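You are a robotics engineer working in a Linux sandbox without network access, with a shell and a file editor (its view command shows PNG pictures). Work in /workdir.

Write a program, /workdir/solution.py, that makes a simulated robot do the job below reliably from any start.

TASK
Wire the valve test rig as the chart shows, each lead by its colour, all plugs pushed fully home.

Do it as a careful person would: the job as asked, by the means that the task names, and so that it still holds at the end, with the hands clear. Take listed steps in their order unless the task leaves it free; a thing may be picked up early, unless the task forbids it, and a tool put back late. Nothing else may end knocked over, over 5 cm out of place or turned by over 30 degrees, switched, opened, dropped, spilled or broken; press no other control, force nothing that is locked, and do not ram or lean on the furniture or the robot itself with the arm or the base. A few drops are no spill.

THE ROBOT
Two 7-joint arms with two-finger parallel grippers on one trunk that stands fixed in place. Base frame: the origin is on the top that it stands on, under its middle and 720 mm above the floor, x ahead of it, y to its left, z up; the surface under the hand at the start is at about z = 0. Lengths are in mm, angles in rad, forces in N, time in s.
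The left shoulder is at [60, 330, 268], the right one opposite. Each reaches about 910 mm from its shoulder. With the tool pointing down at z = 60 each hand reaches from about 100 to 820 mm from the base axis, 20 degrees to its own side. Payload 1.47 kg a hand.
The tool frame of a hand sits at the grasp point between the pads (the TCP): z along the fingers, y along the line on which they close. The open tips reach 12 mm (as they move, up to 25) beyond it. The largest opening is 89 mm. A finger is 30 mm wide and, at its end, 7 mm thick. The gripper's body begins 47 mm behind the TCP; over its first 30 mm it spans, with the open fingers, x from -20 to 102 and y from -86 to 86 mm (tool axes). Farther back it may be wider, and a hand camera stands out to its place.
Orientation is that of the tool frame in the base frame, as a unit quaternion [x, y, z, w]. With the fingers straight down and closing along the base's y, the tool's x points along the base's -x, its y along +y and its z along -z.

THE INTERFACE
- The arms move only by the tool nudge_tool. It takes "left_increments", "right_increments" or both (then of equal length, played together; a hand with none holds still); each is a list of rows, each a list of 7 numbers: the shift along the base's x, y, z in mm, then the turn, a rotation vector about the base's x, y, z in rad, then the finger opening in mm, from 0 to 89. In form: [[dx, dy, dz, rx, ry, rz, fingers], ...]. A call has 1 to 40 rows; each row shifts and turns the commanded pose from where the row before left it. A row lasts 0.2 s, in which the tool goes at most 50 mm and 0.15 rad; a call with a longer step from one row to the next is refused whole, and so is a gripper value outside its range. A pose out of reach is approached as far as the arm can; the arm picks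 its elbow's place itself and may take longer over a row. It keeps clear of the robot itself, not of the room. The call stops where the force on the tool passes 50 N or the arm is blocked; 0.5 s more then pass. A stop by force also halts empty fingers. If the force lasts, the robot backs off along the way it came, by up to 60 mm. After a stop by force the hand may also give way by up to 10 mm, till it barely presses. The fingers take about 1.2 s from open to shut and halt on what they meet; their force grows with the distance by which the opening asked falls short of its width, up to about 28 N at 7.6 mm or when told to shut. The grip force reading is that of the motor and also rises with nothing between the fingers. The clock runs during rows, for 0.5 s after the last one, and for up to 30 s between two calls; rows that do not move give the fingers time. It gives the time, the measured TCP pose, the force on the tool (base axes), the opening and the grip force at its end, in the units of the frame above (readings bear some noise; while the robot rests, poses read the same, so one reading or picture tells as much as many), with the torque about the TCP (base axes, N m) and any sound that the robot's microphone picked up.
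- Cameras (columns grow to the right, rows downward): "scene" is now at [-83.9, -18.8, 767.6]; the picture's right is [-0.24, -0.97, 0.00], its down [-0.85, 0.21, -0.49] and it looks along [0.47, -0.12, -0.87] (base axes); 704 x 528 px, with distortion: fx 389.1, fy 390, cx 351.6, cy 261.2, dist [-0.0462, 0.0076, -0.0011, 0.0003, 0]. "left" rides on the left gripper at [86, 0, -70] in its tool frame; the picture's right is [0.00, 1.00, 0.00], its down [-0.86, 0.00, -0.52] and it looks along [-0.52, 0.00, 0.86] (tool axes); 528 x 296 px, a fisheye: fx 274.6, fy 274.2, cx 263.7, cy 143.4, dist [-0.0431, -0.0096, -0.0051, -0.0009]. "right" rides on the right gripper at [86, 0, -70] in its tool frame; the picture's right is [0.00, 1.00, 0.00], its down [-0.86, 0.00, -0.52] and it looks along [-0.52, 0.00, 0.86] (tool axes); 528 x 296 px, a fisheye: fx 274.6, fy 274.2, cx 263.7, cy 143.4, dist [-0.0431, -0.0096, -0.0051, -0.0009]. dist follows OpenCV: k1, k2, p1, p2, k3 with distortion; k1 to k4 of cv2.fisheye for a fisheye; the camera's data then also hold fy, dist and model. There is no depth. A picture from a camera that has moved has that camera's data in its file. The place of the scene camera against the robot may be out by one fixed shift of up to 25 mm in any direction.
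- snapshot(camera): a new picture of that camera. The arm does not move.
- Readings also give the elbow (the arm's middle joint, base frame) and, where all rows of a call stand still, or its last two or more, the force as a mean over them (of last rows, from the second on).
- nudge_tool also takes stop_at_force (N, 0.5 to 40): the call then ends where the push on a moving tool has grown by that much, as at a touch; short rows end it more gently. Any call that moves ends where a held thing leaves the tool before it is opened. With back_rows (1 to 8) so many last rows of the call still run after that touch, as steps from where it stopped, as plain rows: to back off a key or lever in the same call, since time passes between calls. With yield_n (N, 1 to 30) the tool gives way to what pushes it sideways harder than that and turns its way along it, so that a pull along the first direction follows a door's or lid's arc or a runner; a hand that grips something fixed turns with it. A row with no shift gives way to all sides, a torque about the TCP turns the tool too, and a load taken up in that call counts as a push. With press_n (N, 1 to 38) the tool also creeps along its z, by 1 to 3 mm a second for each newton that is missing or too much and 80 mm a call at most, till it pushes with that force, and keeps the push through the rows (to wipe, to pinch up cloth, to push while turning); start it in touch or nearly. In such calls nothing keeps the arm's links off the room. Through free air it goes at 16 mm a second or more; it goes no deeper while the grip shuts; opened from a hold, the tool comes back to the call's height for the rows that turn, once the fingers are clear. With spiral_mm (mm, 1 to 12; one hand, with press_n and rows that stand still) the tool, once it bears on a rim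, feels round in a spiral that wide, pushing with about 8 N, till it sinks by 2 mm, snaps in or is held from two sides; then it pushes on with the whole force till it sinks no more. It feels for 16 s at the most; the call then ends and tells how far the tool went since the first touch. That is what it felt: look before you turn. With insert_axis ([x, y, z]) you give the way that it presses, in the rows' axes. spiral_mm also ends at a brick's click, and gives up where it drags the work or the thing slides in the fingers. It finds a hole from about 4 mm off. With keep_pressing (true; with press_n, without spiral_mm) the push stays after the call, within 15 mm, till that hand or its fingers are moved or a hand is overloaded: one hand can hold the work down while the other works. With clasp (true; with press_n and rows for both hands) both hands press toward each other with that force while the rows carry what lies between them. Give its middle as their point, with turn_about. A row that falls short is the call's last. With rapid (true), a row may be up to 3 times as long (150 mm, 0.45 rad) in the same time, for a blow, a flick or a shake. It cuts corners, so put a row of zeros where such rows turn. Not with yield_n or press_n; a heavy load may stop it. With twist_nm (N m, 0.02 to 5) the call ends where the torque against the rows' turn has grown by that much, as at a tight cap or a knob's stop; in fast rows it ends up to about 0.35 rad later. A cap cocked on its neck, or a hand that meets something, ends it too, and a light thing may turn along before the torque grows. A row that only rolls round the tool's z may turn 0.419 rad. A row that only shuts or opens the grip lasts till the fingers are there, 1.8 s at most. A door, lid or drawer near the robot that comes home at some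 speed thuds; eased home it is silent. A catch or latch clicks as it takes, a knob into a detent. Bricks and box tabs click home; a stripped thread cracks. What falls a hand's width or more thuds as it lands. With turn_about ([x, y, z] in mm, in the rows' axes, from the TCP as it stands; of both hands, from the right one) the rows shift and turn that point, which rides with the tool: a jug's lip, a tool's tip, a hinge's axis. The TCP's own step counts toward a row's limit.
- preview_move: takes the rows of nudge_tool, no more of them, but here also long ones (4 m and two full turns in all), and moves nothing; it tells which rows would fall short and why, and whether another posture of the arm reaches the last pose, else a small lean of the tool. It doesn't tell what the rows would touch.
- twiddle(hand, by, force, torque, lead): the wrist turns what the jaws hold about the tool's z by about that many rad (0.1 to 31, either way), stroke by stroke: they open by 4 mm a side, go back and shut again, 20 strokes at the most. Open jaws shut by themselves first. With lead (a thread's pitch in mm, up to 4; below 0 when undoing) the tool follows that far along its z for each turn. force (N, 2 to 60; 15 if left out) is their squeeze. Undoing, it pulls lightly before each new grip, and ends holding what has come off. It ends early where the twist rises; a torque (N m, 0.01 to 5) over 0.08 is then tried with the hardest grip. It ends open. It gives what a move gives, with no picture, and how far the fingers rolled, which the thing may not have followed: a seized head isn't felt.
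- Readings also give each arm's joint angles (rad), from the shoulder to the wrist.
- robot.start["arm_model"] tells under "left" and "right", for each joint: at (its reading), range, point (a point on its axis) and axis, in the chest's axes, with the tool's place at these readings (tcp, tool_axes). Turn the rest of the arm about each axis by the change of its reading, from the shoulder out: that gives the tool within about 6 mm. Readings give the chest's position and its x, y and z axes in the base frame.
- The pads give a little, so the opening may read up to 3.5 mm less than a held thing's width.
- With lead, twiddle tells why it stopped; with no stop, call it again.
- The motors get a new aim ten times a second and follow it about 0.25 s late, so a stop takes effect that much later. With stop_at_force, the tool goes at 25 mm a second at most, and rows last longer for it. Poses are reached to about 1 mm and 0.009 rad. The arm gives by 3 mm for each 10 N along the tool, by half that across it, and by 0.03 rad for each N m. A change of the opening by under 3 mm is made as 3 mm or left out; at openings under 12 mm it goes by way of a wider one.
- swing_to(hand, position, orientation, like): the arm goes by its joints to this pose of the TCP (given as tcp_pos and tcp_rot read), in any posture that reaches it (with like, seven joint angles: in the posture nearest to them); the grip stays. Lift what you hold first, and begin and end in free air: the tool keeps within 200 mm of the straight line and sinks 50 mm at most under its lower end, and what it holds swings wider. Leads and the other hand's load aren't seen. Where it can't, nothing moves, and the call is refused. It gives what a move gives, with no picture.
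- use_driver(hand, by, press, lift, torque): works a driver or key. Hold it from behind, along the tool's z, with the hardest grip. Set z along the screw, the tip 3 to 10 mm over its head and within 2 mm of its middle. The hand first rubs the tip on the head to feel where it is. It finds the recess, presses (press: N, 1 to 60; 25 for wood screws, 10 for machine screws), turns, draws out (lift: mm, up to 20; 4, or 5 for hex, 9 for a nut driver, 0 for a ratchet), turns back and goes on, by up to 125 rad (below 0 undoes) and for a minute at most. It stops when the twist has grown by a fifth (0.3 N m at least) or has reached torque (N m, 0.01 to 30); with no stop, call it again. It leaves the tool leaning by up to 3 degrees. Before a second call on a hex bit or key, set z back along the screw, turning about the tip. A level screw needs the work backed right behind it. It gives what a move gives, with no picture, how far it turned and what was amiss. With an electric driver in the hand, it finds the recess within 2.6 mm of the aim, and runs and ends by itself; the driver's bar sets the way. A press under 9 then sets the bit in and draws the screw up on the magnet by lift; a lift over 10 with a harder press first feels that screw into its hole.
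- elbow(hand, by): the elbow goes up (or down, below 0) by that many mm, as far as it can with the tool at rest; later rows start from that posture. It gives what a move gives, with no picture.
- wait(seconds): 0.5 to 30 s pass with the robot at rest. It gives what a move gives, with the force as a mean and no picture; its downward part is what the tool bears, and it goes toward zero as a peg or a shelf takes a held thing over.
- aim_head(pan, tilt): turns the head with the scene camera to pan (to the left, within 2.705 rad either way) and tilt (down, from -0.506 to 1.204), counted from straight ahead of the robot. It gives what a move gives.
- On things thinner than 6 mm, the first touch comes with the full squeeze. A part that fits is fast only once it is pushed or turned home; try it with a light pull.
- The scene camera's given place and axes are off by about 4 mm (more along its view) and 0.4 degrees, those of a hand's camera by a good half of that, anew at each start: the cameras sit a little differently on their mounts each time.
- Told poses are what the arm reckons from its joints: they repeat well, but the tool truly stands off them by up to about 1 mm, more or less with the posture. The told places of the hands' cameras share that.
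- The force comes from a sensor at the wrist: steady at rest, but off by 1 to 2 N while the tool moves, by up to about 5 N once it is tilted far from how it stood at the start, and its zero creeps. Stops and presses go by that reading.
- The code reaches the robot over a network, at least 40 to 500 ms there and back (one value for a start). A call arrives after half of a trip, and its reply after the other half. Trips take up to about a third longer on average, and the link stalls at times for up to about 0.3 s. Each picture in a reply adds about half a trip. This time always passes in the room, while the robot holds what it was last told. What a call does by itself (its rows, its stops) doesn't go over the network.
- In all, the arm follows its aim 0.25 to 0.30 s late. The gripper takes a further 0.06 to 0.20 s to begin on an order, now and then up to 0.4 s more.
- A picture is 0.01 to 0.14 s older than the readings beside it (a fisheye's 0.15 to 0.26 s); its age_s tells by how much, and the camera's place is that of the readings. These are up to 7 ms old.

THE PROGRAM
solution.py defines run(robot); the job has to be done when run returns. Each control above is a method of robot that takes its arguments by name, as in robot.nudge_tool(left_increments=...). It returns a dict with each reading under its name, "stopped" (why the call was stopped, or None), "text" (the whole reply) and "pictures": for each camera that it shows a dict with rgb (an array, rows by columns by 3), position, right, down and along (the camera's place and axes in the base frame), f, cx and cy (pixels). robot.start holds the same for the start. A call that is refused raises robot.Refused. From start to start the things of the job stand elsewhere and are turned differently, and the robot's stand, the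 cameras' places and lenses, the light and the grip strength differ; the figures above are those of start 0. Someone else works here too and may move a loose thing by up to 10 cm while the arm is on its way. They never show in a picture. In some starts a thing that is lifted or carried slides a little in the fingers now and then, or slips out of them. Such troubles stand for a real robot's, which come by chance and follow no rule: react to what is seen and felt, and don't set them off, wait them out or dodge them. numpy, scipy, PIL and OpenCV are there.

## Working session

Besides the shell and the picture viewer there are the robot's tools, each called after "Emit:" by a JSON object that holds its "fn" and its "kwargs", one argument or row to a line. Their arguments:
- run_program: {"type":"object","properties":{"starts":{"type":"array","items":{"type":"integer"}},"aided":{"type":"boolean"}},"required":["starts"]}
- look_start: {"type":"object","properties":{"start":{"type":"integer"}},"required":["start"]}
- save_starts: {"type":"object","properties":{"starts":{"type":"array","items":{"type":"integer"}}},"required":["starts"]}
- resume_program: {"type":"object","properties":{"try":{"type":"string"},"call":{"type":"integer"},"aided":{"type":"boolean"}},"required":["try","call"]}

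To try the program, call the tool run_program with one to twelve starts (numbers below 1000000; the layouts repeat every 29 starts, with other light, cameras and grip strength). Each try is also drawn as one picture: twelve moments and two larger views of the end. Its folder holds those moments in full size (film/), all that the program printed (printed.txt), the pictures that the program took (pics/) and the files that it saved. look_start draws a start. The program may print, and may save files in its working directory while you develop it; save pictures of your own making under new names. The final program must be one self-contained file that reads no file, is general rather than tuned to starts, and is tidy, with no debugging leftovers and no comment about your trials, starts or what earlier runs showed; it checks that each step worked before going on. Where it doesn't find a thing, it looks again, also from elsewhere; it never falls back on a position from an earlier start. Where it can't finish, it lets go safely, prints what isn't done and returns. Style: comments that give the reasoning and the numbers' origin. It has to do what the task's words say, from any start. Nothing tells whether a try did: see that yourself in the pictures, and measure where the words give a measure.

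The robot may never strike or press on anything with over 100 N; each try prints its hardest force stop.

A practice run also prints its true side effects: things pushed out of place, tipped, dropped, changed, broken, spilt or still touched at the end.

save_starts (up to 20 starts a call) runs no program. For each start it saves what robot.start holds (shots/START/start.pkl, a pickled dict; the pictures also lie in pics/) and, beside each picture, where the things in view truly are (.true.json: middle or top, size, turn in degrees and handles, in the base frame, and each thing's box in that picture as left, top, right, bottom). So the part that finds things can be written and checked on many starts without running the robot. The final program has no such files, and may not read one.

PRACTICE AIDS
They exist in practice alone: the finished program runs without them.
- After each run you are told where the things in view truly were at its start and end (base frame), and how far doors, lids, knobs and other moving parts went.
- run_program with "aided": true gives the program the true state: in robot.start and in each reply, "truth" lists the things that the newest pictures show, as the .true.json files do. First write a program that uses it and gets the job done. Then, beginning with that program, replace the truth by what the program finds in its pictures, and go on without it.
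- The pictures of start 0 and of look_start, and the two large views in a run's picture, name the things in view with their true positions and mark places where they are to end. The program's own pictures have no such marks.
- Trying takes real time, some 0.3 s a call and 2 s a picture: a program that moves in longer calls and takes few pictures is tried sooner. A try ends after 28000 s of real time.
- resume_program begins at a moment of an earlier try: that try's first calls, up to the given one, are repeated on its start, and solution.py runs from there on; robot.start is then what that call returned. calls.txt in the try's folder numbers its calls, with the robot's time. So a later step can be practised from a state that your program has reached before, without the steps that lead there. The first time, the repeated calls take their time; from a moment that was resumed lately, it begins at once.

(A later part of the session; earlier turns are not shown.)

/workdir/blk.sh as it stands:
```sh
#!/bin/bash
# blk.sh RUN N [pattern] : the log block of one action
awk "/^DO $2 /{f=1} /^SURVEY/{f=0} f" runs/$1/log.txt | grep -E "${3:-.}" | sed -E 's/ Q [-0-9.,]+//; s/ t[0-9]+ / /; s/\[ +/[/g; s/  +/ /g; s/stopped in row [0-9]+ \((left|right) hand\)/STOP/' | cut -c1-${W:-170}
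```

View /workdir/v/a.png

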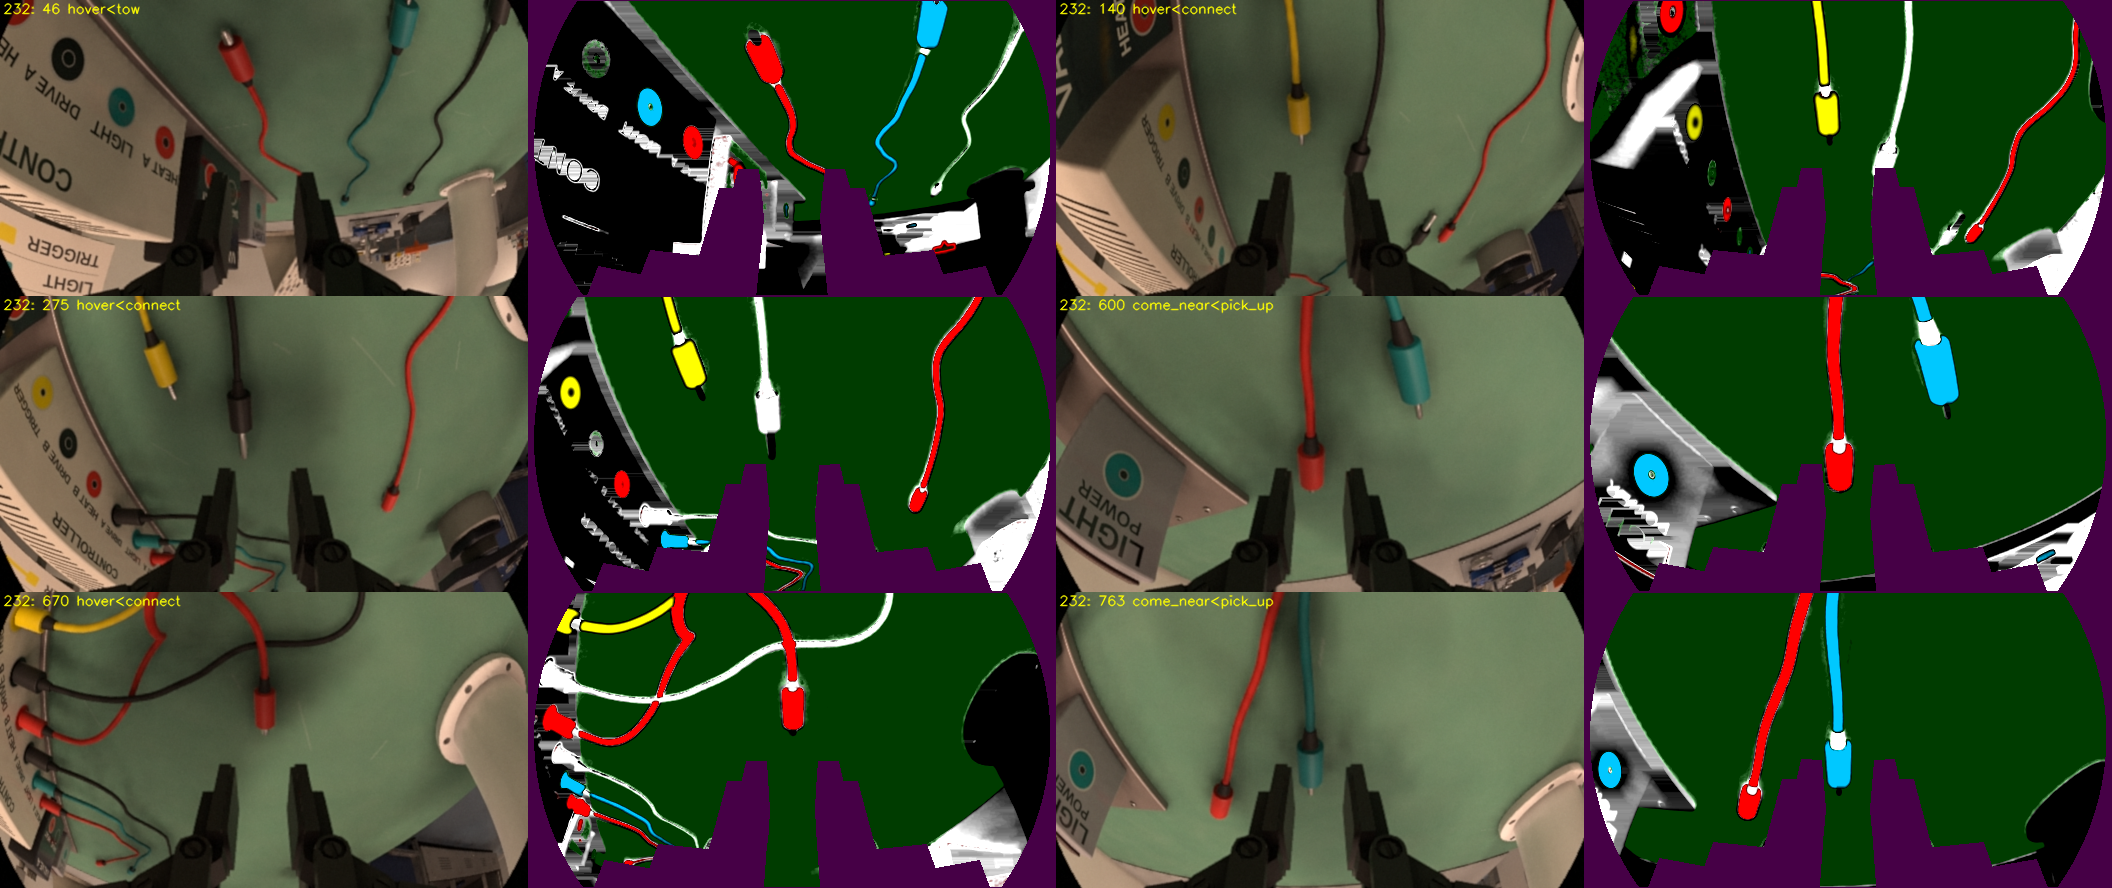

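```bash
cd /workdir && grep -n 'rgb' src/[a-w]_*.py; grep -E '^(DO|PRINT|SURVEY)' runs/051_start224/log.txt | cut -c1-210 | tail -75
```

```text
src/b_cam.py:61:        rows, columns = np.shape(self.picture["rgb"])[:2]
src/b_cam.py:86:        rgb = cv2.GaussianBlur(np.asarray(self.picture["rgb"], np.float32), (0, 0), 0.7) + 4
src/b_cam.py:87:        r, g, b = np.moveaxis(rgb, -1, 0)
src/b_cam.py:137:    bright = np.max([np.asarray(view.picture["rgb"], np.float32)[..., 1] for view in views], 0)
SURVEY 446 VAHEAT:(-72,330,58|0.92) VBHEAT:(-229,-276,-109|0.93) VADRIVE:(-195,297,107|0.85) VBDRIVE:(-154,-356,-90|0.72) CAMERATRIGGER:(-172,-347,-80|0.84) LIGHTPOWER:(-76,356,65|0.85)
DO 451 connect left VALVE A HEAT socket [424.4 144.6  40. ] aim [-0.7 -0.3 -0.1] [-77.5 320.4  27.8  57.9  14.    0. ]
PRINT VALVE A HEAT: no room for the fingers
SURVEY 461 VAHEAT:(-72,332,56|0.90) VBHEAT:(-229,-276,-109|0.92) VADRIVE:(-195,296,107|0.86) VBDRIVE:(-154,-355,-91|0.76) CAMERATRIGGER:(-172,-346,-80|0.85) LIGHTPOWER:(-77,359,66|0.85)
DO 466 tow left VALVE A HEAT socket [424.4 144.6  40. ] aim [-0.7 -0.3 -0.1] [-110.2  258.4   26.3  256.4    5.7    0. ] [-102.1  234.4   26.3  256.4    5.7    0. ]
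SURVEY 493 VAHEAT:(-78,313,76|0.93) VBHEAT:(-229,-275,-109|0.92) VADRIVE:(-195,295,106|0.84) VBDRIVE:(-154,-356,-93|0.72) CAMERATRIGGER:(-172,-347,-80|0.85) LIGHTPOWER:(-88,337,81|0.78)
DO 498 connect left VALVE A HEAT socket [424.4 144.6  40. ] aim [-0.7 -0.3 -0.1] [-80.7 302.1  27.8  75.7  14.    0. ]
PRINT VALVE A HEAT: the fingers did not get down to the mat
SURVEY 526 VAHEAT:(-78,315,51|0.95) VBHEAT:(-229,-276,-109|0.92) VADRIVE:(-195,295,106|0.83) VBDRIVE:(-154,-355,-91|0.73) CAMERATRIGGER:(-172,-347,-80|0.85) LIGHTPOWER:(-100,336,70|0.83)
DO 531 connect right VALVE B HEAT socket [ 423.9 -220.4   40. ] aim [-1.1  0.1 -0. ] [-225.6 -267.    27.1 -109.3   10.     0. ]
SURVEY 601 VAHEAT:(-77,315,51|0.94) VADRIVE:(-195,295,108|0.82) VBDRIVE:(-154,-353,-92|0.72) CAMERATRIGGER:(-172,-347,-81|0.86) LIGHTPOWER:(-100,336,69|0.82)
DO 606 connect left VALVE A DRIVE socket [424.5 189.6  40. ] aim [-0.7 -0.3 -0.1] [-192.4  286.9   27.1  107.9   10.     0. ]
SURVEY 657 VAHEAT:(-77,315,48|0.95) VBDRIVE:(-154,-355,-91|0.70) CAMERATRIGGER:(-172,-347,-80|0.85) LIGHTPOWER:(-99,336,68|0.85)
DO 662 connect right VALVE B DRIVE socket [ 423.8 -265.4   40. ] aim [-0.6  0.1  0.1] [-153.9 -343.9   27.8  -91.4   14.     0. ]
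PRINT VALVE B DRIVE: the fingers did not take hold cleanly
SURVEY 692 VAHEAT:(-77,315,47|0.95) VBDRIVE:(-150,-352,-96|0.78) CAMERATRIGGER:(-162,-319,-82|0.83) LIGHTPOWER:(-99,336,68|0.85)
DO 697 tow right VALVE B DRIVE socket [ 423.8 -265.4   40. ] aim [-0.6  0.1  0.1] [-143.9 -270.5   26.3   91.3    5.7    0. ] [-119.9 -294.5   26.3   91.3    5.7    0. ]
SURVEY 725 VAHEAT:(-77,315,47|0.95) VBDRIVE:(-130,-369,-97|0.85) CAMERATRIGGER:(-162,-318,-78|0.84) LIGHTPOWER:(-99,336,68|0.86)
DO 730 connect right VALVE B DRIVE socket [ 423.8 -265.4   40. ] aim [-0.6  0.1  0.1] [-129.  -357.7   27.8  -97.2   14.     0. ]
SURVEY 785 VAHEAT:(-76,315,47|0.95) CAMERATRIGGER:(-162,-318,-77|0.83) LIGHTPOWER:(-99,336,68|0.84)
DO 790 connect right CAMERA TRIGGER socket [ 423.7 -352.9   40. ] aim [ 0.3  0.1 -0. ] [-163.9 -309.6   27.1  -77.1   10.     0. ]
SURVEY 840 VAHEAT:(-77,315,47|0.95) LIGHTPOWER:(-99,336,68|0.85)
DO 845 connect left LIGHT POWER socket [424.6 277.1  40. ] aim [-1.3 -0.1 -0. ] [-102.4  327.8   27.1   67.8   10.     0. ]
PRINT LIGHT POWER: the fingers did not get down to the mat
SURVEY 863 VAHEAT:(-77,315,47|0.94) LIGHTPOWER:(-98,337,66|0.84)
DO 868 tow left VALVE A HEAT socket [424.4 144.6  40. ] aim [-1.3 -0.1 -0. ] [-134.9  228.3   26.3  248.7    5.7    0. ] [-190.7  156.1   26.3  246.     5.7    0. ]
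SURVEY 897 VAHEAT:(-141,252,45|0.95) LIGHTPOWER:(-159,266,58|0.81)
DO 902 connect left VALVE A HEAT socket [424.4 144.6  40. ] aim [-1.3 -0.1 -0. ] [-149.   244.1   27.8   45.    14.     0. ]
PRINT VALVE A HEAT: the fingers did not get down to the mat
SURVEY 922 VAHEAT:(-141,252,45|0.95) LIGHTPOWER:(-159,266,58|0.80)
DO 927 connect left LIGHT POWER socket [424.6 277.1  40. ] aim [-1.3 -0.1 -0. ] [-164.1  258.3   27.1   57.9   10.     0. ]
PRINT LIGHT POWER: the fingers did not get down to the mat
SURVEY 946 VAHEAT:(-141,251,44|0.95) LIGHTPOWER:(-159,266,57|0.83)
DO 951 connect left VALVE A HEAT socket [424.4 144.6  40. ] aim [-1.3 -0.1 -0. ] [-148.5  243.8   27.8   43.6   14.     0. ]
PRINT VALVE A HEAT: the fingers did not get down to the mat
SURVEY 970 VAHEAT:(-141,251,44|0.95) LIGHTPOWER:(-162,267,59|0.84)
DO 975 connect left LIGHT POWER socket [424.6 277.1  40. ] aim [-1.3 -0.1 -0. ] [-166.8  259.5   27.1   59.3   10.     0. ]
PRINT LIGHT POWER: the fingers did not get down to the mat
SURVEY 993 VAHEAT:(-141,251,44|0.95) LIGHTPOWER:(-161,268,61|0.81)
DO 998 tow left VALVE A HEAT socket [424.4 144.6  40. ] aim [-1.3 -0.1 -0. ] [-171.8  215.7   26.3  230.1    5.7    0. ] [-147.8  207.7   26.3  230.1    5.7    0. ]
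PRINT VALVE A HEAT: the fingers did not get down to the mat
SURVEY 1019 VAHEAT:(-141,252,45|0.95) LIGHTPOWER:(-161,268,59|0.82)
DO 1024 tow left VALVE A HEAT socket [424.4 144.6  40. ] aim [-1.3 -0.1 -0. ] [-171.8  215.7   26.3  231.     5.7    0. ] [-147.8  207.8   26.3  231.     5.7    0. ]
PRINT VALVE A HEAT: the fingers did not get down to the mat
SURVEY 1045 LIGHTPOWER:(-161,269,56|0.83) VAHEAT:(-141,253,44|0.96)
DO 1050 tow right LIGHT POWER socket [424.6 277.1  40. ] aim [0.4 0.1 0.1] [-181.1  228.2   26.3  247.2    5.7    0. ] [-205.2  252.2   26.3  247.2    5.7    0. ]
PRINT LIGHT POWER: the fingers did not get down to the mat
SURVEY 1069 LIGHTPOWER:(-161,269,56|0.83) VAHEAT:(-140,253,46|0.95)
DO 1074 tow right LIGHT POWER socket [424.6 277.1  40. ] aim [0.4 0.1 0.1] [-188.2  213.2   26.3  247.     5.7    0. ] [-212.2  237.2   26.3  247.     5.7    0. ]
PRINT LIGHT POWER: the fingers did not get down to the mat
SURVEY 1093 LIGHTPOWER:(-161,269,56|0.84) VAHEAT:(-140,254,45|0.95)
DO 1098 tow right LIGHT POWER socket [424.6 277.1  40. ] aim [0.4 0.1 0.1] [-181.4  228.3   26.3  251.3    5.7    0. ] [-205.4  252.3   26.3  251.3    5.7    0. ]
PRINT LIGHT POWER: the fingers did not get down to the mat
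SURVEY 1117 LIGHTPOWER:(-161,269,56|0.83) VAHEAT:(-140,256,47|0.94)
DO 1122 tow right LIGHT POWER socket [424.6 277.1  40. ] aim [0.4 0.1 0.1] [-187.1  213.2   26.3  246.9    5.7    0. ] [-211.1  237.2   26.3  246.9    5.7    0. ]
PRINT LIGHT POWER: the fingers did not get down to the mat
SURVEY 1140 LIGHTPOWER:(-161,269,56|0.83) VAHEAT:(-139,257,47|0.94)
DO 1145 tow left LIGHT POWER socket [424.6 277.1  40. ] aim [-1.3 -0.1 -0. ] [-189.8  206.8   26.3   67.     5.7    0. ] [-213.9  230.7   26.3   67.     5.7    0. ]
PRINT LIGHT POWER: the fingers did not get down to the mat
SURVEY 1163 VAHEAT:(-140,257,49|0.95) LIGHTPOWER:(-162,268,57|0.82)
DO 1168 tow left VALVE A HEAT socket [424.4 144.6  40. ] aim [-1.3 -0.1 -0. ] [-178.1  210.    26.3  240.1    5.7    0. ] [-154.1  202.1   26.3  240.1    5.7    0. ]
PRINT VALVE A HEAT: the fingers did not get down to the mat
SURVEY 1188 VAHEAT:(-139,258,48|0.94) LIGHTPOWER:(-161,268,56|0.80)
DO 1193 tow left VALVE A HEAT socket [424.4 144.6  40. ] aim [-1.3 -0.1 -0. ] [-178.1  210.    26.3  240.1    5.7    0. ] [-154.1  202.1   26.3  240.1    5.7    0. ]
PRINT VALVE A HEAT: the fingers did not get down to the mat
SURVEY 1213 VAHEAT:(-139,258,49|0.94) LIGHTPOWER:(-161,269,56|0.81)
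DO 1218 tow left VALVE A HEAT socket [424.4 144.6  40. ] aim [-1.3 -0.1 -0. ] [-181.6  204.    26.3   60.1    5.7    0. ] [-157.6  196.    26.3   60.1    5.7    0. ]
SURVEY 1241 VAHEAT:(-124,258,49|0.95) LIGHTPOWER:(-165,273,61|0.85)
DO 1246 connect left VALVE A HEAT socket [424.4 144.6  40. ] aim [-1.3 -0.1 -0. ] [-131.6  249.4   27.8   49.3   14.     0. ]
SURVEY 1289 LIGHTPOWER:(-166,273,61|0.84)
DO 1294 tow left LIGHT POWER socket [424.6 277.1  40. ] aim [-1.1 -0.   0.1] [-210.6  153.4   26.3  282.8    5.7    0. ] [-218.6  129.4   26.3  283.     5.7    0. ]
SURVEY 1322 LIGHTPOWER:(-201,256,72|0.86)
DO 1327 connect left LIGHT POWER socket [424.6 277.1  40. ] aim [-1.1 -0.   0.1] [-203.9  247.7   27.1   72.1   10.     0. ]
SURVEY 1374
PRINT All twelve plugs are home.
```

```bash
cd /workdir && cat src/h_job.py
```

```text
# -------------------------------------------------------------------------------- the job

ROUNDS = 84                 # twelve plugs, and six times as many moves to spare
HIGH = 100.0                # lift at which a towed plug swings out from under a hanging lead
HOVER = 75.0                # lift over the grip for looking and carrying
LOW = 25.0                  # lift for a last look; the fingertips pass over other leads here
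ASTRIDE = 9.5               # an opening that passes a plug's cone but not its body
SHOULDER = 25.0             # this far back from their grip, the fingers' front meets the body's rear
ENTERED = 0.23              # a pin that runs true slides in by this share of its length below 11 N
STRAYED = 7.0               # a hand that rises this far in a push has the plug turning in its fingers
# Where a socket is felt for, to the left and upward. Its mouth draws in a pin from 2 mm off, so
# probes 2.7 mm apart leave no gap. The fingers centre a plug sideways, and a pin that rested on
# the mat is up to 5.5 mm low.
PROBES = 2.7 * np.array([(0, 0), (0, 1), (0, 2), (0, -1), (1, 0.5), (-1, 0.5), (1, -0.5), (-1, -0.5)])
ROLLS = np.radians((0, -15, 15))    # the plugs are round, so the hand may lean sideways
# Points that a carried plug may go by, as the shares of its shift and of its turn done there.
BY_WAYS = ((0.5, 0.5), (0.25, 0.25), (0, 0), (1, 0), (0, 1))
# Ways to pinch a cable, as the hand's tilt and its skew to the cable. Leaning as far as its
# camera allows and turned toward the panel, the hand gets to within 30 mm of it.
PINCHES = [(0.1, 0.0)] + [(0.56, skew) for skew in (0.0, 0.3, -0.3, 0.5, -0.5, 0.7, -0.7, 0.9, -0.9)]


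def socket_tilt(name):
    """The hand leans back from the panel, more where a syringe stands over the socket."""
    return np.radians(14 if name in ("VALVE A HEAT", "VALVE B DRIVE") else 10)


class Job:
    """What is known of the rig and the leads, and the moves that wire them."""

    def __init__(self, robot):
        self.robot = robot
        self.arms = [Arm(robot, hand) for hand in HANDS]
        self.rig, self.scene_mount, self.table = None, np.zeros(3), None
        self.close_views = []       # those taken since a lead was last touched
        self.ends = []
        for socket, port in CHART:
            a, b = End(socket, False), End(port, True)
            a.mate, b.mate = b, a
            self.ends += [a, b]

    # ---- getting about

    def other(self, arm):
        return self.arms[arm is self.arms[0]]

    def box_plugs(self, but=None):
        """Counts the seated plugs among the things to keep clear of."""
        plugs = [end.box for end in self.ends if end.seated and end is not but]
        self.rig.boxes = np.array([*FIXTURES, *plugs])

    def plan(self, arm, waypoints, start=None, finish=None):
        """Postures for the steps along a route, or None if the hand or the arm has no room."""
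        poses = steps(waypoints)
        if any(hand_gap(self.rig, pose) < -1 for pose in poses[start is not None:]):
            return None
        return plan_postures(self.rig, arm.hand, poses, self.other(arm).home, start, finish)

    def travel(self, arm, waypoints, then=()):
        """Swings through the waypoints, in postures from which those in then can be reached."""
        here = arm.pose
        here[3] = waypoints[0][3] + wrap(here[3] - waypoints[0][3])
        chain = self.plan(arm, [here, *waypoints, *then], start=arm.joints)
        if chain is None:
            raise Setback(f"no way on for the {arm.hand} arm")
        for joints in chain[1:len(steps([here, *waypoints]))]:
            arm.swing(joints)

    def lane(self, pose, distance):
        """The pose, drawn back to at least this distance from the panel."""
        return moved(pose, -max(0, self.rig.from_base(pose[:3])[0] + distance) * self.rig.inward)

    def raised(self, pose, height):
        """A pose above another. A swing bows by up to 8 mm, so near the panel it leans away."""
        near = self.rig.from_base(pose[:3])[0] > -130
        return moved(pose, height * (Z - 0.2 * near * self.rig.inward))

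    def hovering(self, grip):
        """The way down to a grip."""
        return [self.raised(grip, HOVER), self.raised(grip, LOW), grip]

    def ways_up(self, arm, pose):
        """Routes from a pose up into free air: back from the panel, straight up, or away from the
        arm's own column."""
        def lifted(height):
            return np.r_[pose[:2], max(pose[2], height), pose[3:]]

        first = [self.lane(self.raised(pose, 103 - pose[2]), 35)] if pose[2] < 90 else []
        return [first + [top] for top in (self.lane(lifted(190), 110), self.lane(lifted(250), 60),
                                          moved(lifted(200), 90 * heading(arm.bearing(pose[:3]))))]

    def way_in(self, arm, poses):
        """Postures that lead the parked arm to the first of some poses so that it can go on
        through the rest, or None."""
        if self.plan(arm, poses[::-1]):
            for way in self.ways_up(arm, poses[0]):
                chain = self.plan(arm, poses[::-1] + way, finish=arm.home)
                if chain:
                    return chain[::-1][:len(steps(poses[:1] + way))]
        return None

    def approach(self, arm, poses):
        way = self.way_in(arm, poses)
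        if way is None:
            raise NoRoom(f"no way in for the {arm.hand} arm")
        for joints in way:
            arm.swing(joints)

    def way_home(self, arm):
        here = arm.pose
        return next(filter(None, (self.plan(arm, [here] + way, start=arm.joints, finish=arm.home)
                                  for way in [[]] + self.ways_up(arm, here))), None)

    def park(self, arm):
        """Takes the arm home: by a planned way if there is one, else back the way it came."""
        for planned in (True, False, True):
            with suppress(Setback):
                way = self.way_home(arm) if planned else None
                if way is None:
                    arm.retrace(0)
                for joints in way[1:] if way else ():
                    arm.swing(joints)
                if abs(arm.joints - arm.home).max() > 0.03:
                    arm.swing(arm.home)
                arm.trail = []
                return
        raise Setback(f"the {arm.hand} arm cannot get back")

    def settle_in(self, arm):
        """Gives an arm its home, high beside the rig: out of the other's way, looking down on
        the leads."""
        place = vec(280, self.rig.origin[1] + 400 * arm.side, 450)
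        pose = (*place, arm.bearing(place) + 0.45 * arm.side, -0.35, 0)
        options, cost = rate_postures(self.rig, arm.hand, pose, tuple(self.other(arm).home))
        if not len(options):
            raise Setback(f"no place for the {arm.hand} arm to wait")
        arm.home = options[(cost + 0.3 * ((options - arm.joints) ** 2).sum(1)).argmin()]
        self.park(arm)

    # ---- looking

    def scene_view(self):
        return View(self.robot.snapshot(camera="scene")["pictures"]["scene"], self.scene_mount)

    def look_from(self, arm, poses):
        """A list with the view from the first of some poses that the arm can reach."""
        views = []
        for pose in poses:
            if not views and self.way_in(arm, [pose]):
                with suppress(Setback):
                    self.approach(arm, [pose])
                    views.append(arm.look())
                self.park(arm)
        return views

    def prepare(self):
        """Finds the rig, parks the arms, and calibrates the cameras and the sockets' place."""
        start = self.robot.start["pictures"]
        finger_views = {arm: [arm.view(start[arm.hand])] for arm in self.arms}
        self.rig = find_rig([View(start["scene"])])
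        for pan in (0.0, -0.4, 0.4):
            if self.rig is None:
                self.robot.aim_head(pan=pan, tilt=1.0)
                self.rig = find_rig([self.scene_view()])
        if self.rig is None:
            raise Setback("the rig is not in sight")
        for arm in sorted(self.arms, key=lambda arm: arm.side * (self.rig.origin - arm.tcp)[1]):
            self.settle_in(arm)
        self.robot.aim_head(pan=0.0, tilt=1.15)
        for arm in self.arms:
            finger_views[arm].append(arm.look())
            arm.mount = calibrate_mount(finger_views[arm])
        views = [arm.view(finger_views[arm][-1].picture) for arm in self.arms]
        self.rig = find_rig(views, self.rig) or self.rig

        # Near the fingers, where they are calibrated, the hand cameras are good to 0.5 mm.
        views = []
        for arm in self.arms:
            views += self.look_from(arm, [
                np.r_[self.rig.to_base([-65, place * arm.side, 85]), self.rig.yaw, 0.2, 0]
                for place in (145, 90, 0, -90)])
            arm.set_grip(OPEN)
        self.rig = find_rig(views, self.rig) or self.rig
        self.scene_mount = scene_mount(self.scene_view().picture, self.rig)

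    def survey(self, more_views=()):
        """Finds the loose plugs, and checks that the seated ones are still there."""
        views = [self.scene_view()] + [arm.look() for arm in self.arms]
        self.table = Table(self.rig, views + self.close_views[-3:] + list(more_views))
        for colour in RADIUS:
            match_plugs(self.table, [end for end in self.ends if end.colour == colour])
        for end in self.ends:
            if end.seated:      # from afar, only a plug that has gone altogether shows
                fit = seat_fit(self.rig, views, end)
                end.usual_fit = end.usual_fit or fit
                end.doubtful |= fit < min(0.6 * end.usual_fit, 0.28)

    def inspect(self):
        """Looks at the seated plugs from close by, a unit or half the controller at a time, and
        doubts those that are not seen flush with the panel. A tug may draw one out by less than
        a picture shows."""
        for low, high in ((150, 350), (0, 150), (-150, 0), (-350, -150)):
            ends = [end for end in self.ends if end.seated and low < end.place < high]
            place = self.rig.to_base([-45, (low + high) / 2, 150])
            views = []
            for arm in sorted(self.arms, key=lambda arm: -arm.side * place[1]):
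                if ends and not views:
                    views = self.look_from(arm, [np.r_[place, self.rig.yaw + turned, 0.3, 0]
                                                 for turned in (0, 0.4, -0.4)])
            for end in ends:
                end.doubtful = end.tugged or not (views and looks_home(self.rig, views[0], end))

    def look_around(self):
        """Nearer views: of both ends of the rig, of its middle, and beside the mast."""
        views = []
        for arm in self.arms:
            for place in (self.rig.to_base([-100, 400 * arm.side, 250]),
                          self.rig.to_base([-120, 160 * arm.side, 230]), vec(230, 110 * arm.side, 230)):
                yaws = arm.bearing(place) + arm.side * vec(0.4, 1.0, -0.4)
                views += self.look_from(arm, [np.r_[place, yaw, -0.3, 0] for yaw in yaws])
        return views

    # ---- choosing

    def seat_pose(self, arm, end, roll, held=None):
        """The hand's pose with the plug home. held is the body's middle in the tool frame, if it
        is in the hand already."""
        angles = (self.rig.yaw, socket_tilt(end.name), roll)
        if held is None:
            held = CORNER + (GRIP_BACK * X + RADIUS[end.colour] * Z) @ tool_axes(0, angles[1])
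        home = self.rig.socket(end.name) - BODY / 2 * self.rig.inward + arm.aim_error
        return np.r_[home - tool_axes(*angles) @ held, angles]

    def before_socket(self, end, seat):
        """The way to a seat: from above the neighbouring plugs, with the pin 16 mm off the panel."""
        front = moved(seat, -(PIN[end.colour] + 16) * self.rig.inward)
        return [moved(front, 35 * Z), front, seat]

    def onto_plug(self, seat):
        """The way down to a plug that may stand out of its socket: a grip 8 mm behind the usual."""
        hold = moved(seat, -8 * self.rig.inward)
        return [self.raised(hold, 35), hold]

    def carry_routes(self, end, grip, seat):
        """Routes from a grip to a seat that keep the hand off the rig and the cable slack. If
        the plug has given trouble, another distance from the panel comes first."""
        lifted, final = self.raised(grip, HOVER), self.before_socket(end, seat)
        lanes = np.roll((100, 150, 70, PIN[end.colour] + 40), len(end.tried) // 4)
        for distance, shares in product(lanes, BY_WAYS):
            route = [lifted, self.lane(lifted + np.repeat(shares, 3) * (final[0] - lifted), distance),
                     self.lane(final[0], min(distance, 100)), final[0]]
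            poses = steps(route)
            span = [np.linalg.norm(fingertips(pose) - end.mate.plug.tail)
                    for pose in [grip] + poses] if end.mate.seated else [0]
            if (max(span) < max(CABLE_SPAN, span[0] + 8)
                    and all(hand_gap(self.rig, pose) > 3 for pose in poses)):
                yield route + final[1:]

    def grips(self, end, plug, looped=False):
        """Ways to pick up a plug and plug it in, best first: arm, grip and the hand's roll at the
        socket. The plug is turned the short way from how its lead runs, unless it is looped."""
        grip = plug.grip(np.sign(end.place) * (0.6 if end.at_port else -0.6), socket_tilt(end.name))
        grip[3] -= 2 * np.pi * looped * np.sign(grip[3])
        if hand_gap(self.rig, grip) < 3:
            return
        leftward = grip[3] + self.rig.socket(end.name)[1] / 400
        arms = [arm for arm in sorted(self.arms, key=lambda arm: -arm.side * leftward)
                if self.plan(arm, self.hovering(grip))]
        for roll in ROLLS:
            for arm in arms:
                seat = self.seat_pose(arm, end, roll)
                if self.plan(arm, self.before_socket(end, seat)) and any(
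                        self.way_in(arm, self.hovering(grip) + route)
                        for route in islice(self.carry_routes(end, grip, seat), 4)):
                    yield arm, grip, roll

    def pinches(self, stretch):
        """Ways to pinch a stretch of cable, best first: arm and grip. If it is pinched askew, the
        plug had better trail behind the hand, where it is turned away from the panel."""
        found = []
        for way, arm in product((np.pi, 0), self.arms):
            for rank, (tilt, skew) in enumerate(PINCHES):
                grip = stretch.grip(stretch.yaw + way + skew, tilt)
                if (hand_gap(self.rig, grip, stretch.opening(grip)) > 2.5
                        and self.way_in(arm, self.hovering(grip))):
                    found.append((abs(skew) * (100 if way else 150) + 20 * (rank > 0), arm, grip))
                    break
        return sorted(found, key=lambda entry: entry[0])

    def handles(self, end, course):
        """The pieces of a lead by which its plug might be moved, how far behind it they are, and
< truncated lines 294-461 >
...e so near the fingertips that the camera's errors cancel."""
        self.travel(arm, [self.raised(grip, LOW)], [grip] + then)
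        piece, grip = self.locate(arm, piece, grip, arm.look(), 9)
        self.close_views = []
        return piece, grip

    def land(self, arm, pose):
        """Sets the fingertips on the mat. On a cable they stop 3 to 6 mm above it."""
        arm.go(moved(pose, min(arm.tcp[2] - pose[2], 18) * Z), step=3, stop_at_force=4)
        # The force reading wanders while the arm moves, so a first early stop may be a false one.
        if all(self.touch_down(arm, pose) > 2.5 for _ in range(2)):
            raise NoRoom("the fingers did not get down to the mat")

    def comb(self, arm, plug, grip, ahead, opening):
        """Brings the fingers down ahead of a plug, where there is room, and draws them back along
        the table on both sides of it. They push away what lay in their place."""
        front = moved(grip, ahead * plug.axis)
        arm.set_grip(opening)
        arm.go(moved(front, LOW * Z), step=8, stop_at_force=4)
        self.land(arm, front)
        arm.nudge(1.5 * Z)
        arm.set_grip(OPEN)
        arm.nudge(-ahead * plug.axis, step=4, stop_at_force=6)
        return self.locate(arm, plug, grip, arm.look(), 12)

    def take(self, arm, piece):
        opening = arm.grip
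        arm.set_grip(SHUT)
        arm.taken_at = len(arm.trail)
        if not piece.fills(arm.opening):
            arm.set_grip(opening)
            raise NoRoom("the fingers did not take hold cleanly")

    def lift(self, arm, piece):
        arm.nudge(LOW * Z, step=8, stop_at_force=8)
        arm.check_slack()
        if arm.stopped or not piece.fills(arm.opening):
            raise Setback("the lead did not come up")

    def tow(self, end, arm, grip, stretch, drop, lift):
        """Draws a plug along by its cable."""
        stretch, grip = self.hover(arm, stretch, grip, self.tow_route(grip, drop, lift))
        stretch, grip = self.come_near(arm, stretch, grip, self.tow_route(grip, drop, lift))
        self.land(arm, grip)
        self.take(arm, stretch)
        self.lift(arm, stretch)
        self.travel(arm, self.tow_route(grip, drop, lift)[1:-1], [drop])
        if not stretch.fills(arm.opening):
            raise Setback("the cable slipped out")
        self.touch_down(arm, moved(drop, 6 * Z))
        arm.set_grip(stretch.opening(drop))

    def push(self, arm, seat, pin, entered=False):
        """Pushes the held plug toward its seat, and tells how deep its pin got. The push bends
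        the wrist, and a plug pushed askew jams: so each step gives way to the side force and
        turns the hand straight again, and a plug that sticks is rocked about the socket's mouth.
        Nose up comes first, since a lead that lay across something is gripped nose down."""
        inward, across, rest, snaps = self.rig.inward, self.rig.axes[:, 1], arm.force, arm.snaps
        mouth = fingertips(seat) + (GRIP_BACK + BODY / 2) * inward + 7 * Z
        rocks = list(np.radians((2.5, 2.5, 2.5, -4, -3.5, -2.5, 2.5)))
        aim, spun, goal, since_snap, stuck = arm.tcp.copy(), np.zeros(3), seat.copy(), -1, False
        for count in range(40):
            push = (rest - arm.force) @ inward
            depth = pin + (fingertips(arm.pose) - fingertips(seat)) @ inward
            since_snap += arm.snaps > snaps
            # The catch takes up to 2 mm before the end, so two steps follow the snap. The pads
            # slip from about 35 N on.
            if (since_snap == 2 or push > (34 if entered or depth > ENTERED * pin else 11)
                    or depth > pin + 4 or arm.tcp[2] > seat[2] + STRAYED):
                break
            stuck |= push > 27
            rock = rocks.pop(0) if stuck and rocks and since_snap < 0 else 0.0
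            ahead = np.clip((27 - push) / 2, -1, 2.7) if rock else 2.7 if count else 5.0
            shift = (ahead * inward + 0.3 * (arm.force - rest + push * inward)
                     + rock * np.cross(arm.tcp - mouth, across))
            spin = 0.6 * arm.spin_to(goal)
            aim, spun, goal[4] = aim + shift, spun + spin, goal[4] + rock
            arm.nudge(shift, spin - rock * across, still=2)
        arm.nudge(arm.tcp - aim, -spun, still=2)
        return depth

    def shove(self, arm, seat):
        """Pushes a plug that hangs in its socket from behind, with the fingers astride its cone,
        where they cannot slip. Its tail droops, so they lift it until it runs straight and snaps.
        Tells how far from home they ended; below zero they met nothing."""
        inward, home, snaps = self.rig.inward, moved(seat, -SHOULDER * self.rig.inward), arm.snaps
        for force in (24, 40):
            arm.go(moved(home, -10 * inward), step=6, stop_at_force=8)
            arm.set_grip(ASTRIDE)
            rest, aim, spun, since_snap = arm.force, arm.tcp.copy(), np.zeros(3), -1
            for _ in range(30):     # three steps follow the snap, which comes before the end
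                push, short = (rest - arm.force) @ inward, (home[:3] - arm.tcp) @ inward
                since_snap += arm.snaps > snaps
                if short < -5 or since_snap == 3 or since_snap < 0 and arm.tcp[2] > seat[2] + 3.5:
                    break
                shift = np.clip((force - push) / 2, -2, 2.7) * inward + (push > force - 8) * Z
                spin = 0.6 * arm.spin_to(seat)
                aim, spun = aim + shift, spun + spin
                arm.nudge(shift, spin, still=2)
            arm.nudge(arm.tcp - aim - 2 * inward, -spun)
            if short < -5 or arm.snaps > snaps:
                break
        arm.set_grip(OPEN)
        return short

    def probe_seat(self, seat, pin, aside, up):
        """The seat with the pin's tip shifted. A tip that has to go up belongs to a plug that
        was gripped nose down, tipped about a point some 35 mm behind; the hand leans to level it."""
        tip = fingertips(seat) + (GRIP_BACK + BODY / 2 + pin) * self.rig.inward + 7 * Z
        across, lean = self.rig.axes[:, 1], max(up, 0) / 35
        place = tip + aside * across + up * Z + turn(across, -lean) @ (seat[:3] - tip)
        return np.r_[place, seat[3:] + (0, lean, 0)]

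    def insert(self, arm, end, seat):
        """Feels the pin into its socket, pushes the plug until it snaps home and lets go. One
        that stays silent has not latched, however deep it is, and is drawn out again. Tells
        whether the plug slid so far back that the fingers may have met the panel before it did."""
        inward, pin, snaps = self.rig.inward, PIN[end.colour], arm.snaps
        front = moved(seat, -(pin + 15) * inward)
        arm.go(front, step=12)
        arm.go(moved(seat, -(pin + 6) * inward), step=3, stop_at_force=5)
        for probe in PROBES if not arm.stopped else ():
            goal = self.probe_seat(seat, pin, *probe)
            arm.go(moved(goal, -(pin + 3.5) * inward), still=2)
            depth = self.push(arm, goal, pin)
            if arm.snaps > snaps:
                arm.aim_error += 0.5 * np.clip(fingertips(arm.pose) - fingertips(seat), -2, 2)
                arm.set_grip(OPEN)
                return depth > pin + 2.5
            if depth > max(pin - 7, 3.5) and arm.tcp[2] < goal[2] + STRAYED - 1:    # it hangs there
                arm.set_grip(OPEN)
                short = self.shove(arm, self.seat_pose(arm, end, seat[5]))
                if arm.snaps > snaps:
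                    return False
                arm.go(moved(seat, -max(short, 0) * inward), step=6, stop_at_force=8)
                arm.set_grip(SHUT)
            if depth > ENTERED * pin:
                break
            arm.nudge(-(max(depth, 0) + 3) * inward)
        arm.go(front, step=4)
        arm.nudge(35 * Z, step=12)
        raise NoRoom("the plug did not go into its socket")     # it may have lain askew

    def mark(self, end, seated):
        """Notes whether an end's plug is in its socket."""
        end.seated, end.usual_fit = seated, None
        end.loose = end.doubtful = end.tugged = False
        inward = self.rig.inward
        end.plug = Plug(end.colour, self.rig.socket(end.name) - BODY / 2 * inward, inward)
        self.box_plugs()

    def pick_up(self, end, arm, grip, route):
        """Takes hold of a plug that lies on the mat below the hand, and tells the grip."""
        landings = [(ahead, opening) for ahead, opening in end.plug.landings(self.close_views[-1])
                    if not ahead or hand_gap(self.rig, moved(grip, ahead * end.plug.axis)) > 3]
        if not (landings or end.awkward):
            raise NoRoom("no room for the fingers")
        end.plug, grip = self.come_near(arm, end.plug, grip, route)
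        if landings and landings[0][0]:
            end.plug, grip = self.comb(arm, end.plug, grip, *landings[0])
        self.land(arm, grip)
        self.take(arm, end.plug)
        return grip

    def view_round(self, arm, plug, grip, then):
        """Looks at a plug below the hand from both sides as well, and tells how it stands."""
        views = self.close_views[-1:]
        for yaw in grip[3] + vec(0.9, -0.9):
            aside = Plug(plug.colour, plug.centre, heading(yaw)).grip(yaw, grip[4])
            with suppress(Setback):
                self.travel(arm, [self.raised(aside, HOVER)], self.hovering(grip) + then)
                views.append(arm.look())
        self.travel(arm, [self.raised(grip, HOVER)], self.hovering(grip)[1:] + then)
        return plug.stance(views) if len(views) > 1 else plug

    def pick_up_propped(self, end, arm, grip, plug):
        """Takes hold of a plug that stands nose down, and presses it level on the mat. It turns
        between the pads, about the middle of their touch, 5 mm behind its own."""
        pivot, axis, radius = plug.centre - 5 * plug.axis, heading(plug.yaw), RADIUS[end.colour]
        end.plug = Plug(end.colour, np.r_[pivot[:2], radius] + 5 * axis, axis)
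        grip, self.close_views = end.plug.grip(*grip[3:5]), []
        if hand_gap(self.rig, grip) < 0:
            raise NoRoom("no room for the fingers")
        arm.go(self.raised(grip, HOVER - 20), step=12)
        arm.go(moved(grip, (pivot[2] - radius + 1.5) * Z), step=5, stop_at_force=4)
        self.take(arm, end.plug)
        arm.go(moved(grip, -6 * Z), step=2, stop_at_force=18)
        end.plug.centre[:2] += (arm.tcp - grip[:3])[:2]     # the hand gives way after such a stop
        return grip

    def connect(self, end, arm, grip, roll):
        """Picks up a loose plug and plugs it in."""
        route = next(route for route in self.carry_routes(end, grip, self.seat_pose(arm, end, roll))
                     if self.way_in(arm, self.hovering(grip) + route))
        end.plug, grip = self.hover(arm, end.plug, grip, route)
        # One that fits poorly has a lead across it, or does not lie flat.
        plug = end.plug if end.plug.fit > 0.72 else self.view_round(arm, end.plug, grip, route)
        if plug.centre[2] > RADIUS[end.colour] + 3:
            pinned, grip = False, self.pick_up_propped(end, arm, grip, plug)
        else:
            pinned, grip = end.plug.pinned(self.close_views[-1]), self.pick_up(end, arm, grip, route)
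        seat = self.seat_pose(arm, end, roll, (end.plug.centre - arm.tcp) @ arm.axes * (1, 0, 1))
        back = 3 * Z - (PIN[end.colour] + 12) * end.plug.axis
        if pinned and hand_gap(self.rig, moved(grip, back)) > 0:    # else the pin would hook that lead
            arm.nudge(back, step=6, stop_at_force=6)
        self.lift(arm, end.plug)
        self.travel(arm, [self.raised(grip, HOVER)] + route[1:-2], self.before_socket(end, seat))
        if not end.plug.fills(arm.opening):
            raise Setback("the plug slipped out")
        snaps, unsure = arm.snaps, True
        try:
            unsure = self.insert(arm, end, seat)
        finally:    # after a setback too, a plug that has snapped or was let go may be in its socket
            if arm.snaps > snaps or not arm.loaded:
                self.mark(end, True)
                end.doubtful = unsure
                arm.set_grip(OPEN)
        arm.nudge(LOW * Z, step=12)

    def press(self, end, arm, seat):
        """Takes a plug that may have come loose and pushes it home, or finds that it has left its
        socket. While the plug keeps going in, the fingers take hold anew."""
        way, pin = self.onto_plug(seat), PIN[end.colour]
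        arm.set_grip(OPEN)
        self.approach(arm, way + [seat])
        for _ in range(4):
            arm.go(way[1], step=5, stop_at_force=6)
            if arm.stopped:
                break
            arm.set_grip(SHUT)
            self.mark(end, end.plug.fills(arm.opening))
            depth = self.push(arm, seat, pin, entered=True) if end.seated else 0
            arm.set_grip(OPEN)
            if depth < pin:
                break
        arm.nudge(LOW * Z, step=12)

    def let_go(self, arm):
        """Puts what the hand still holds back where it came from, and parks the arm."""
        if arm.loaded:
            with suppress(Setback):
                arm.retrace(arm.taken_at)
            self.touch_down(arm, grip_pose(fingertips(arm.pose), *arm.pose[3:]))
        with suppress(Setback):
            if arm.grip == SHUT:
                arm.set_grip(OPEN)
            if fingertips(arm.pose)[2] < LOW - 5:
                arm.nudge(LOW * Z, step=12)
        self.park(arm)

    def work(self):
        """Makes moves until none is left. What the survey misses is sought from other places."""
        inspected = False
        for _ in range(ROUNDS):
            self.survey()
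            move = self.next_move()
            if move is None and self.to_do():
                self.survey(self.look_around())
                move = self.next_move(thorough=True)
            if move is None and not inspected:
                self.inspect()
                move, inspected = self.next_move(), True
            if move is None:
                return
            action, end, arm, grip, *arguments = move
            end.tried.append(grip)
            inspected = False
            try:
                action(end, arm, grip, *arguments)
                end.setbacks = 0
            except (Setback, self.robot.Refused) as setback:
                print(f"{end.name}: {setback}")
                end.setbacks += 1
                end.awkward |= isinstance(setback, NoRoom) or end.setbacks > 1
                for other in self.ends:
                    other.tugged |= other.seated and isinstance(setback, Snag)
            self.let_go(arm)


def run(robot):
    job = Job(robot)
    try:
        job.prepare()
        job.work()
    except (Setback, robot.Refused) as reason:
        print("Stopped:", reason)
    missing = [end.name for end in job.ends if end.doubtful or not end.seated]
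    print("Not known to be home: " + ", ".join(missing) if missing else "All twelve plugs are home.")
```

```bash
cd /workdir && W=190 ./blk.sh 051_start224 998 | head -30; W=190 ./blk.sh 051_start224 927 | head -24; grep -E 'snap (left|right)' runs/051_start224/log.txt | awk '$1>900 && $1<1250 && !/survey/{printf "%s ", $1}'; cat t41.py
```

```text
DO 998 tow left VALVE A HEAT socket [424.4 144.6 40. ] aim [-1.3 -0.1 -0. ] [-171.8 215.7 26.3 230.1 5.7 0. ] [-147.8 207.7 26.3 230.1 5.7 0. ]
999 hover<tow l nudge [0. 0. 0.] -> [279.8 369.3 450. ] [36. -0.1 20.2] F [0.2 0.8 0. ] M [-10 -2 1] op 17.1 g 0.1 gap 252 q4 1.82 q7 -2.40 
1000 approach<hover l swing -> [289.1 270. 382.9] [95.3 13. 8.9] F [0.1 0.9 0.3] M [-12 -3 4] op 17.1 g 0.0 gap 212 q4 2.15 q7 -1.18 
1001 approach<hover l swing -> [274.6 197.5 294.4] [161.4 10.4 -5.3] F [-0.1 0.9 0.1] M [-13 -6 2] op 17.1 g 0.1 gap 170 q4 2.47 q7 0.03 
1002 approach<hover l swing -> [253. 177.9 189.8] [-129.6 -0.1 -5.8] F [0. 0.7 0.4] M [-9 -5 2] op 17.1 g 0.0 gap 89 q4 2.79 q7 1.24 
1003 approach<hover l swing -> [252.7 178. 145.9] [-129.7 -0.1 -5.8] F [0.1 0.8 0.2] M [-10 -2 2] op 17.1 g 0.1 gap 83 q4 2.89 q7 1.24 
1004 approach<hover l swing -> [252.8 178.1 101. ] [-129.8 -0.2 -5.9] F [0.2 0.9 0.3] M [-11 -1 1] op 17.1 g 0.0 gap 70 q4 2.96 q7 1.20 
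1005 hover<tow l nudge [0. 0. 0.] -> [252.9 177.9 101.3] [-129.7 -0.1 -5.8] F [0.2 0.7 0.2] M [-9 -1 0] op 17.1 g 0.0 gap 70 q4 2.96 q7 1.20 
1006 hover<tow snap left
1007 travel<come_near l swing -> [249.2 180.8 51.3] [-134.3 -0.2 -5.9] F [0. 0.8 0.2] M [-10 -4 1] op 17.1 g 0.1 gap 56 q4 3.01 q7 1.09 
1008 come_near<tow l nudge [0. 0. 0.] -> [249.4 180.7 51.6] [-134.3 -0.1 -5.9] F [0.1 0.7 0.1] M [-8 -3 1] op 17.1 g 0.2 gap 56 q4 3.01 q7 1.09 
1009 come_near<tow snap left
1010 land<tow l nudge stop [-0.1 0.1 -7.3] -> [249.7 180.5 44.4] [-134.8 0.2 -5.5] F [0.1 0.7 0.4] M [-8 -2 1] op 17.1 g 0.1 gap 53 q4 3.02 q7 1.08 
1011 touch_down<<genexpr> l nudge stop [-0.4 0.3 -22.1] -> [249.6 180.5 29.6] [-134.3 0.1 -5.6] F [-0.3 1.1 1.9] M [-10 -4 1] op 17.5 g 0.1 gap 52 q4 3.02 q7 1.07 STOP: the force on the tool
1012 touch_down<<genexpr> l nudge stop [-0.3 0.3 -7.3] -> [249.6 180.5 29.6] [-134.3 0.1 -5.6] F [-0.3 0.9 1.8] M [-7 0 1] op 17.5 g 0.2 gap 52 q4 3.02 q7 1.07 STOP: the force on the tool ch
PRINT VALVE A HEAT: the fingers did not get down to the mat
1013 let_go<work l nudge [0. 0. 25.] -> [249.1 180.6 54.1] [-134.3 0.3 -5.6] F [0. 0.7 0.2] M [-9 -4 1] op 17.1 g 0.0 gap 54 q4 3.02 q7 1.10 
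1014 park<let_go l swing -> [249.1 180.8 103.2] [-134.3 0.3 -5.5] F [0. 0.9 0.2] M [-13 -5 2] op 17.1 g 0.1 gap 70 q4 2.97 q7 1.15 
1015 park<let_go l swing -> [249.6 180.6 146.5] [-134.3 0.3 -5.6] F [0. 0.7 0. ] M [-9 -4 1] op 17.1 g 0.1 gap 85 q4 2.90 q7 1.20 
1016 park<let_go l swing -> [249. 180.7 190.3] [-134.3 0.3 -5.6] F [0.3 0.9 -0.1] M [-13 1 1] op 17.1 g 0.0 gap 93 q4 2.80 q7 1.22 
1017 park<let_go l swing -> [273.9 203.2 292.7] [158.9 10.2 -5. ] F [0.1 0.6 0.1] M [-9 -4 1] op 17.1 g 0.1 gap 173 q4 2.47 q7 0.01 
1018 park<let_go l swing -> [290.2 274. 381.3] [94.6 13.2 8.9] F [-0.1 0.6 0.2] M [-8 -6 2] op 17.1 g 0.0 gap 211 q4 2.14 q7 -1.19 
1019 park<let_go l swing -> [280.5 369.2 450.3] [35.9 0. 19.8] F [0.1 0.8 0. ] M [-10 -3 3] op 17.1 g 0.0 gap 252 q4 1.81 q7 -2.39 
1020 scene_view<survey snap scene
1021 survey<work l nudge [0. 0. 0.] -> [280.5 369.1 450.2] [36.1 -0.1 19.9] F [-0.1 0.9 0.1] M [-10 -7 3] op 17.1 g 0.1 gap 252 q4 1.82 q7 -2.39 
1022 survey<work snap left
1023 survey<work r nudge [0. 0. 0.] -> [279.8 -429.9 449.8] [-50.4 0.1 20.1] F [1.2 -1.1 0.4] M [11 16 3] op 23.6 g 0.0 gap 74 q4 1.78 q7 -2.39 
1024 survey<work snap right
DO 927 connect left LIGHT POWER socket [424.6 277.1 40. ] aim [-1.3 -0.1 -0. ] [-164.1 258.3 27.1 57.9 10. 0. ]
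928 approach<hover l swing -> [295.6 281.1 324.6] [48.4 7.4 4.6] F [-0.2 0.7 0. ] M [-10 -8 1] op 24.3 g 0.0 gap 180 q4 2.33 q7 -1.85 
929 approach<hover l swing -> [260.3 220.4 189.9] [57.7 0.1 -10. ] F [0.1 0.7 -0.1] M [-10 -3 0] op 24.3 g 0.0 gap 118 q4 2.84 q7 -1.31 
930 approach<hover l swing -> [260.7 220.3 146. ] [57.8 -0. -10.1] F [0.2 0.7 0.1] M [-10 -1 0] op 24.3 g 0.1 gap 111 q4 2.94 q7 -1.26 
931 approach<hover l swing -> [260.8 220.3 102.1] [57.6 -0. -10.1] F [-0.1 0.7 0.1] M [-10 -5 0] op 24.3 g 0.2 gap 105 q4 3.01 q7 -1.21 
932 hover<connect l nudge [0. 0. 0.] -> [260.9 220.4 102.3] [57.6 -0. -10.1] F [0.1 1. 0.1] M [-15 -2 0] op 24.3 g 0.0 gap 105 q4 3.01 q7 -1.21 
933 hover<connect snap left
934 travel<come_near l swing -> [259.3 222. 52.1] [58.5 -0. -10.1] F [0. 0.7 -0.1] M [-10 -3 0] op 24.3 g 0.1 gap 105 q4 3.06 q7 -1.06 
935 come_near<pick_up l nudge [0. 0. 0.] -> [259.3 222.1 51.9] [58.5 -0.1 -10.1] F [-0.2 0.7 -0.1] M [-11 -7 -1] op 24.3 g 0.1 gap 105 q4 3.06 q7 -1.06 
936 come_near<pick_up snap left
937 comb<pick_up l nudge stop [5.8 11.3 0.2] -> [265. 233.5 51.9] [59.2 -0.1 -10. ] F [-0.1 0.8 0.2] M [-12 -4 -2] op 24.3 g 0.0 gap 105 q4 3.06 q7 -1.09 
938 land<comb l nudge stop [0.1 -0.1 -6.8] -> [264.9 233.5 45.6] [59.6 0.4 -9.9] F [0. 0.7 0.1] M [-9 -4 0] op 24.3 g 0.0 gap 107 q4 3.06 q7 -1.08 
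939 touch_down<<genexpr> l nudge stop [0.2 -0.1 -22.5] -> [265.3 233.7 39.4] [59.5 0.1 -10. ] F [-0.1 0.8 0.1] M [-12 -5 0] op 24.3 g 0.0 gap 106 q4 3.06 q7 -1.06 STOP: the force on the tool
940 touch_down<<genexpr> l nudge stop [-0.2 -0.3 -16.3] -> [265.4 233.4 38.9] [59.5 0.1 -9.8] F [-0.4 0.8 0.7] M [-11 -3 -1] op 24.3 g 0.0 gap 106 q4 3.06 q7 -1.06 STOP: the force on the too
PRINT LIGHT POWER: the fingers did not get down to the mat
941 let_go<work l nudge [0. 0. 25.] -> [264.5 233.8 64. ] [59.5 0.1 -9.8] F [0.1 0.8 0. ] M [-12 -3 -1] op 24.3 g 0.0 gap 107 q4 3.06 q7 -1.11 
942 park<let_go l swing -> [264.1 233.8 103.1] [59.6 0.2 -9.9] F [-0.2 0.8 -0.1] M [-11 -5 0] op 24.3 g 0.0 gap 108 q4 3.02 q7 -1.21 
943 park<let_go l swing -> [264.4 233.7 146.8] [59.5 0.1 -10. ] F [-0.2 0.7 -0.2] M [-10 -8 -1] op 24.3 g 0.1 gap 114 q4 2.94 q7 -1.24 
944 park<let_go l swing -> [264.3 234.2 189.9] [59.5 0.1 -10. ] F [-0.1 0.7 0. ] M [-11 -6 -1] op 24.3 g 0.1 gap 119 q4 2.85 q7 -1.30 
945 park<let_go l swing -> [295. 291.5 323.2] [49.7 7.2 4.9] F [-0.1 0.6 0. ] M [-9 -6 1] op 24.3 g 0.0 gap 186 q4 2.33 q7 -1.85 
946 park<let_go l swing -> [280.5 370. 449.9] [36.2 -0.4 20. ] F [-0.1 0.6 -0.3] M [-8 -6 1] op 24.3 g 0.2 gap 252 q4 1.82 q7 -2.40 
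947 scene_view<survey snap scene
948 survey<work l nudge [0. 0. 0.] -> [280.6 369.9 449.8] [36.1 -0.2 19.9] F [0. 0.5 -0.3] M [-7 -5 1] op 24.3 g 0.1 gap 252 q4 1.82 q7 -2.39 
949 survey<work snap left
909 912 933 936 957 960 981 984 1006 1009 1032 1035 1057 1060 1081 1084 1105 1108 1128 1131 1151 1154 1175 1178 1200 1203 1224 1227 exec(open('dev.py').read())
ims=[]
for a in sys.argv[1:]:
    if '_' in a: rig,M,view=load_run('runs/'+a); tag=a[9:]; continue
    n=int(a); ims.append(label(cv2.resize(bright(view(n).picture['rgb']),(528,296)),f"{tag}: {n} {M[n]['who']}"))
save('a.png',tile(ims,3))
```

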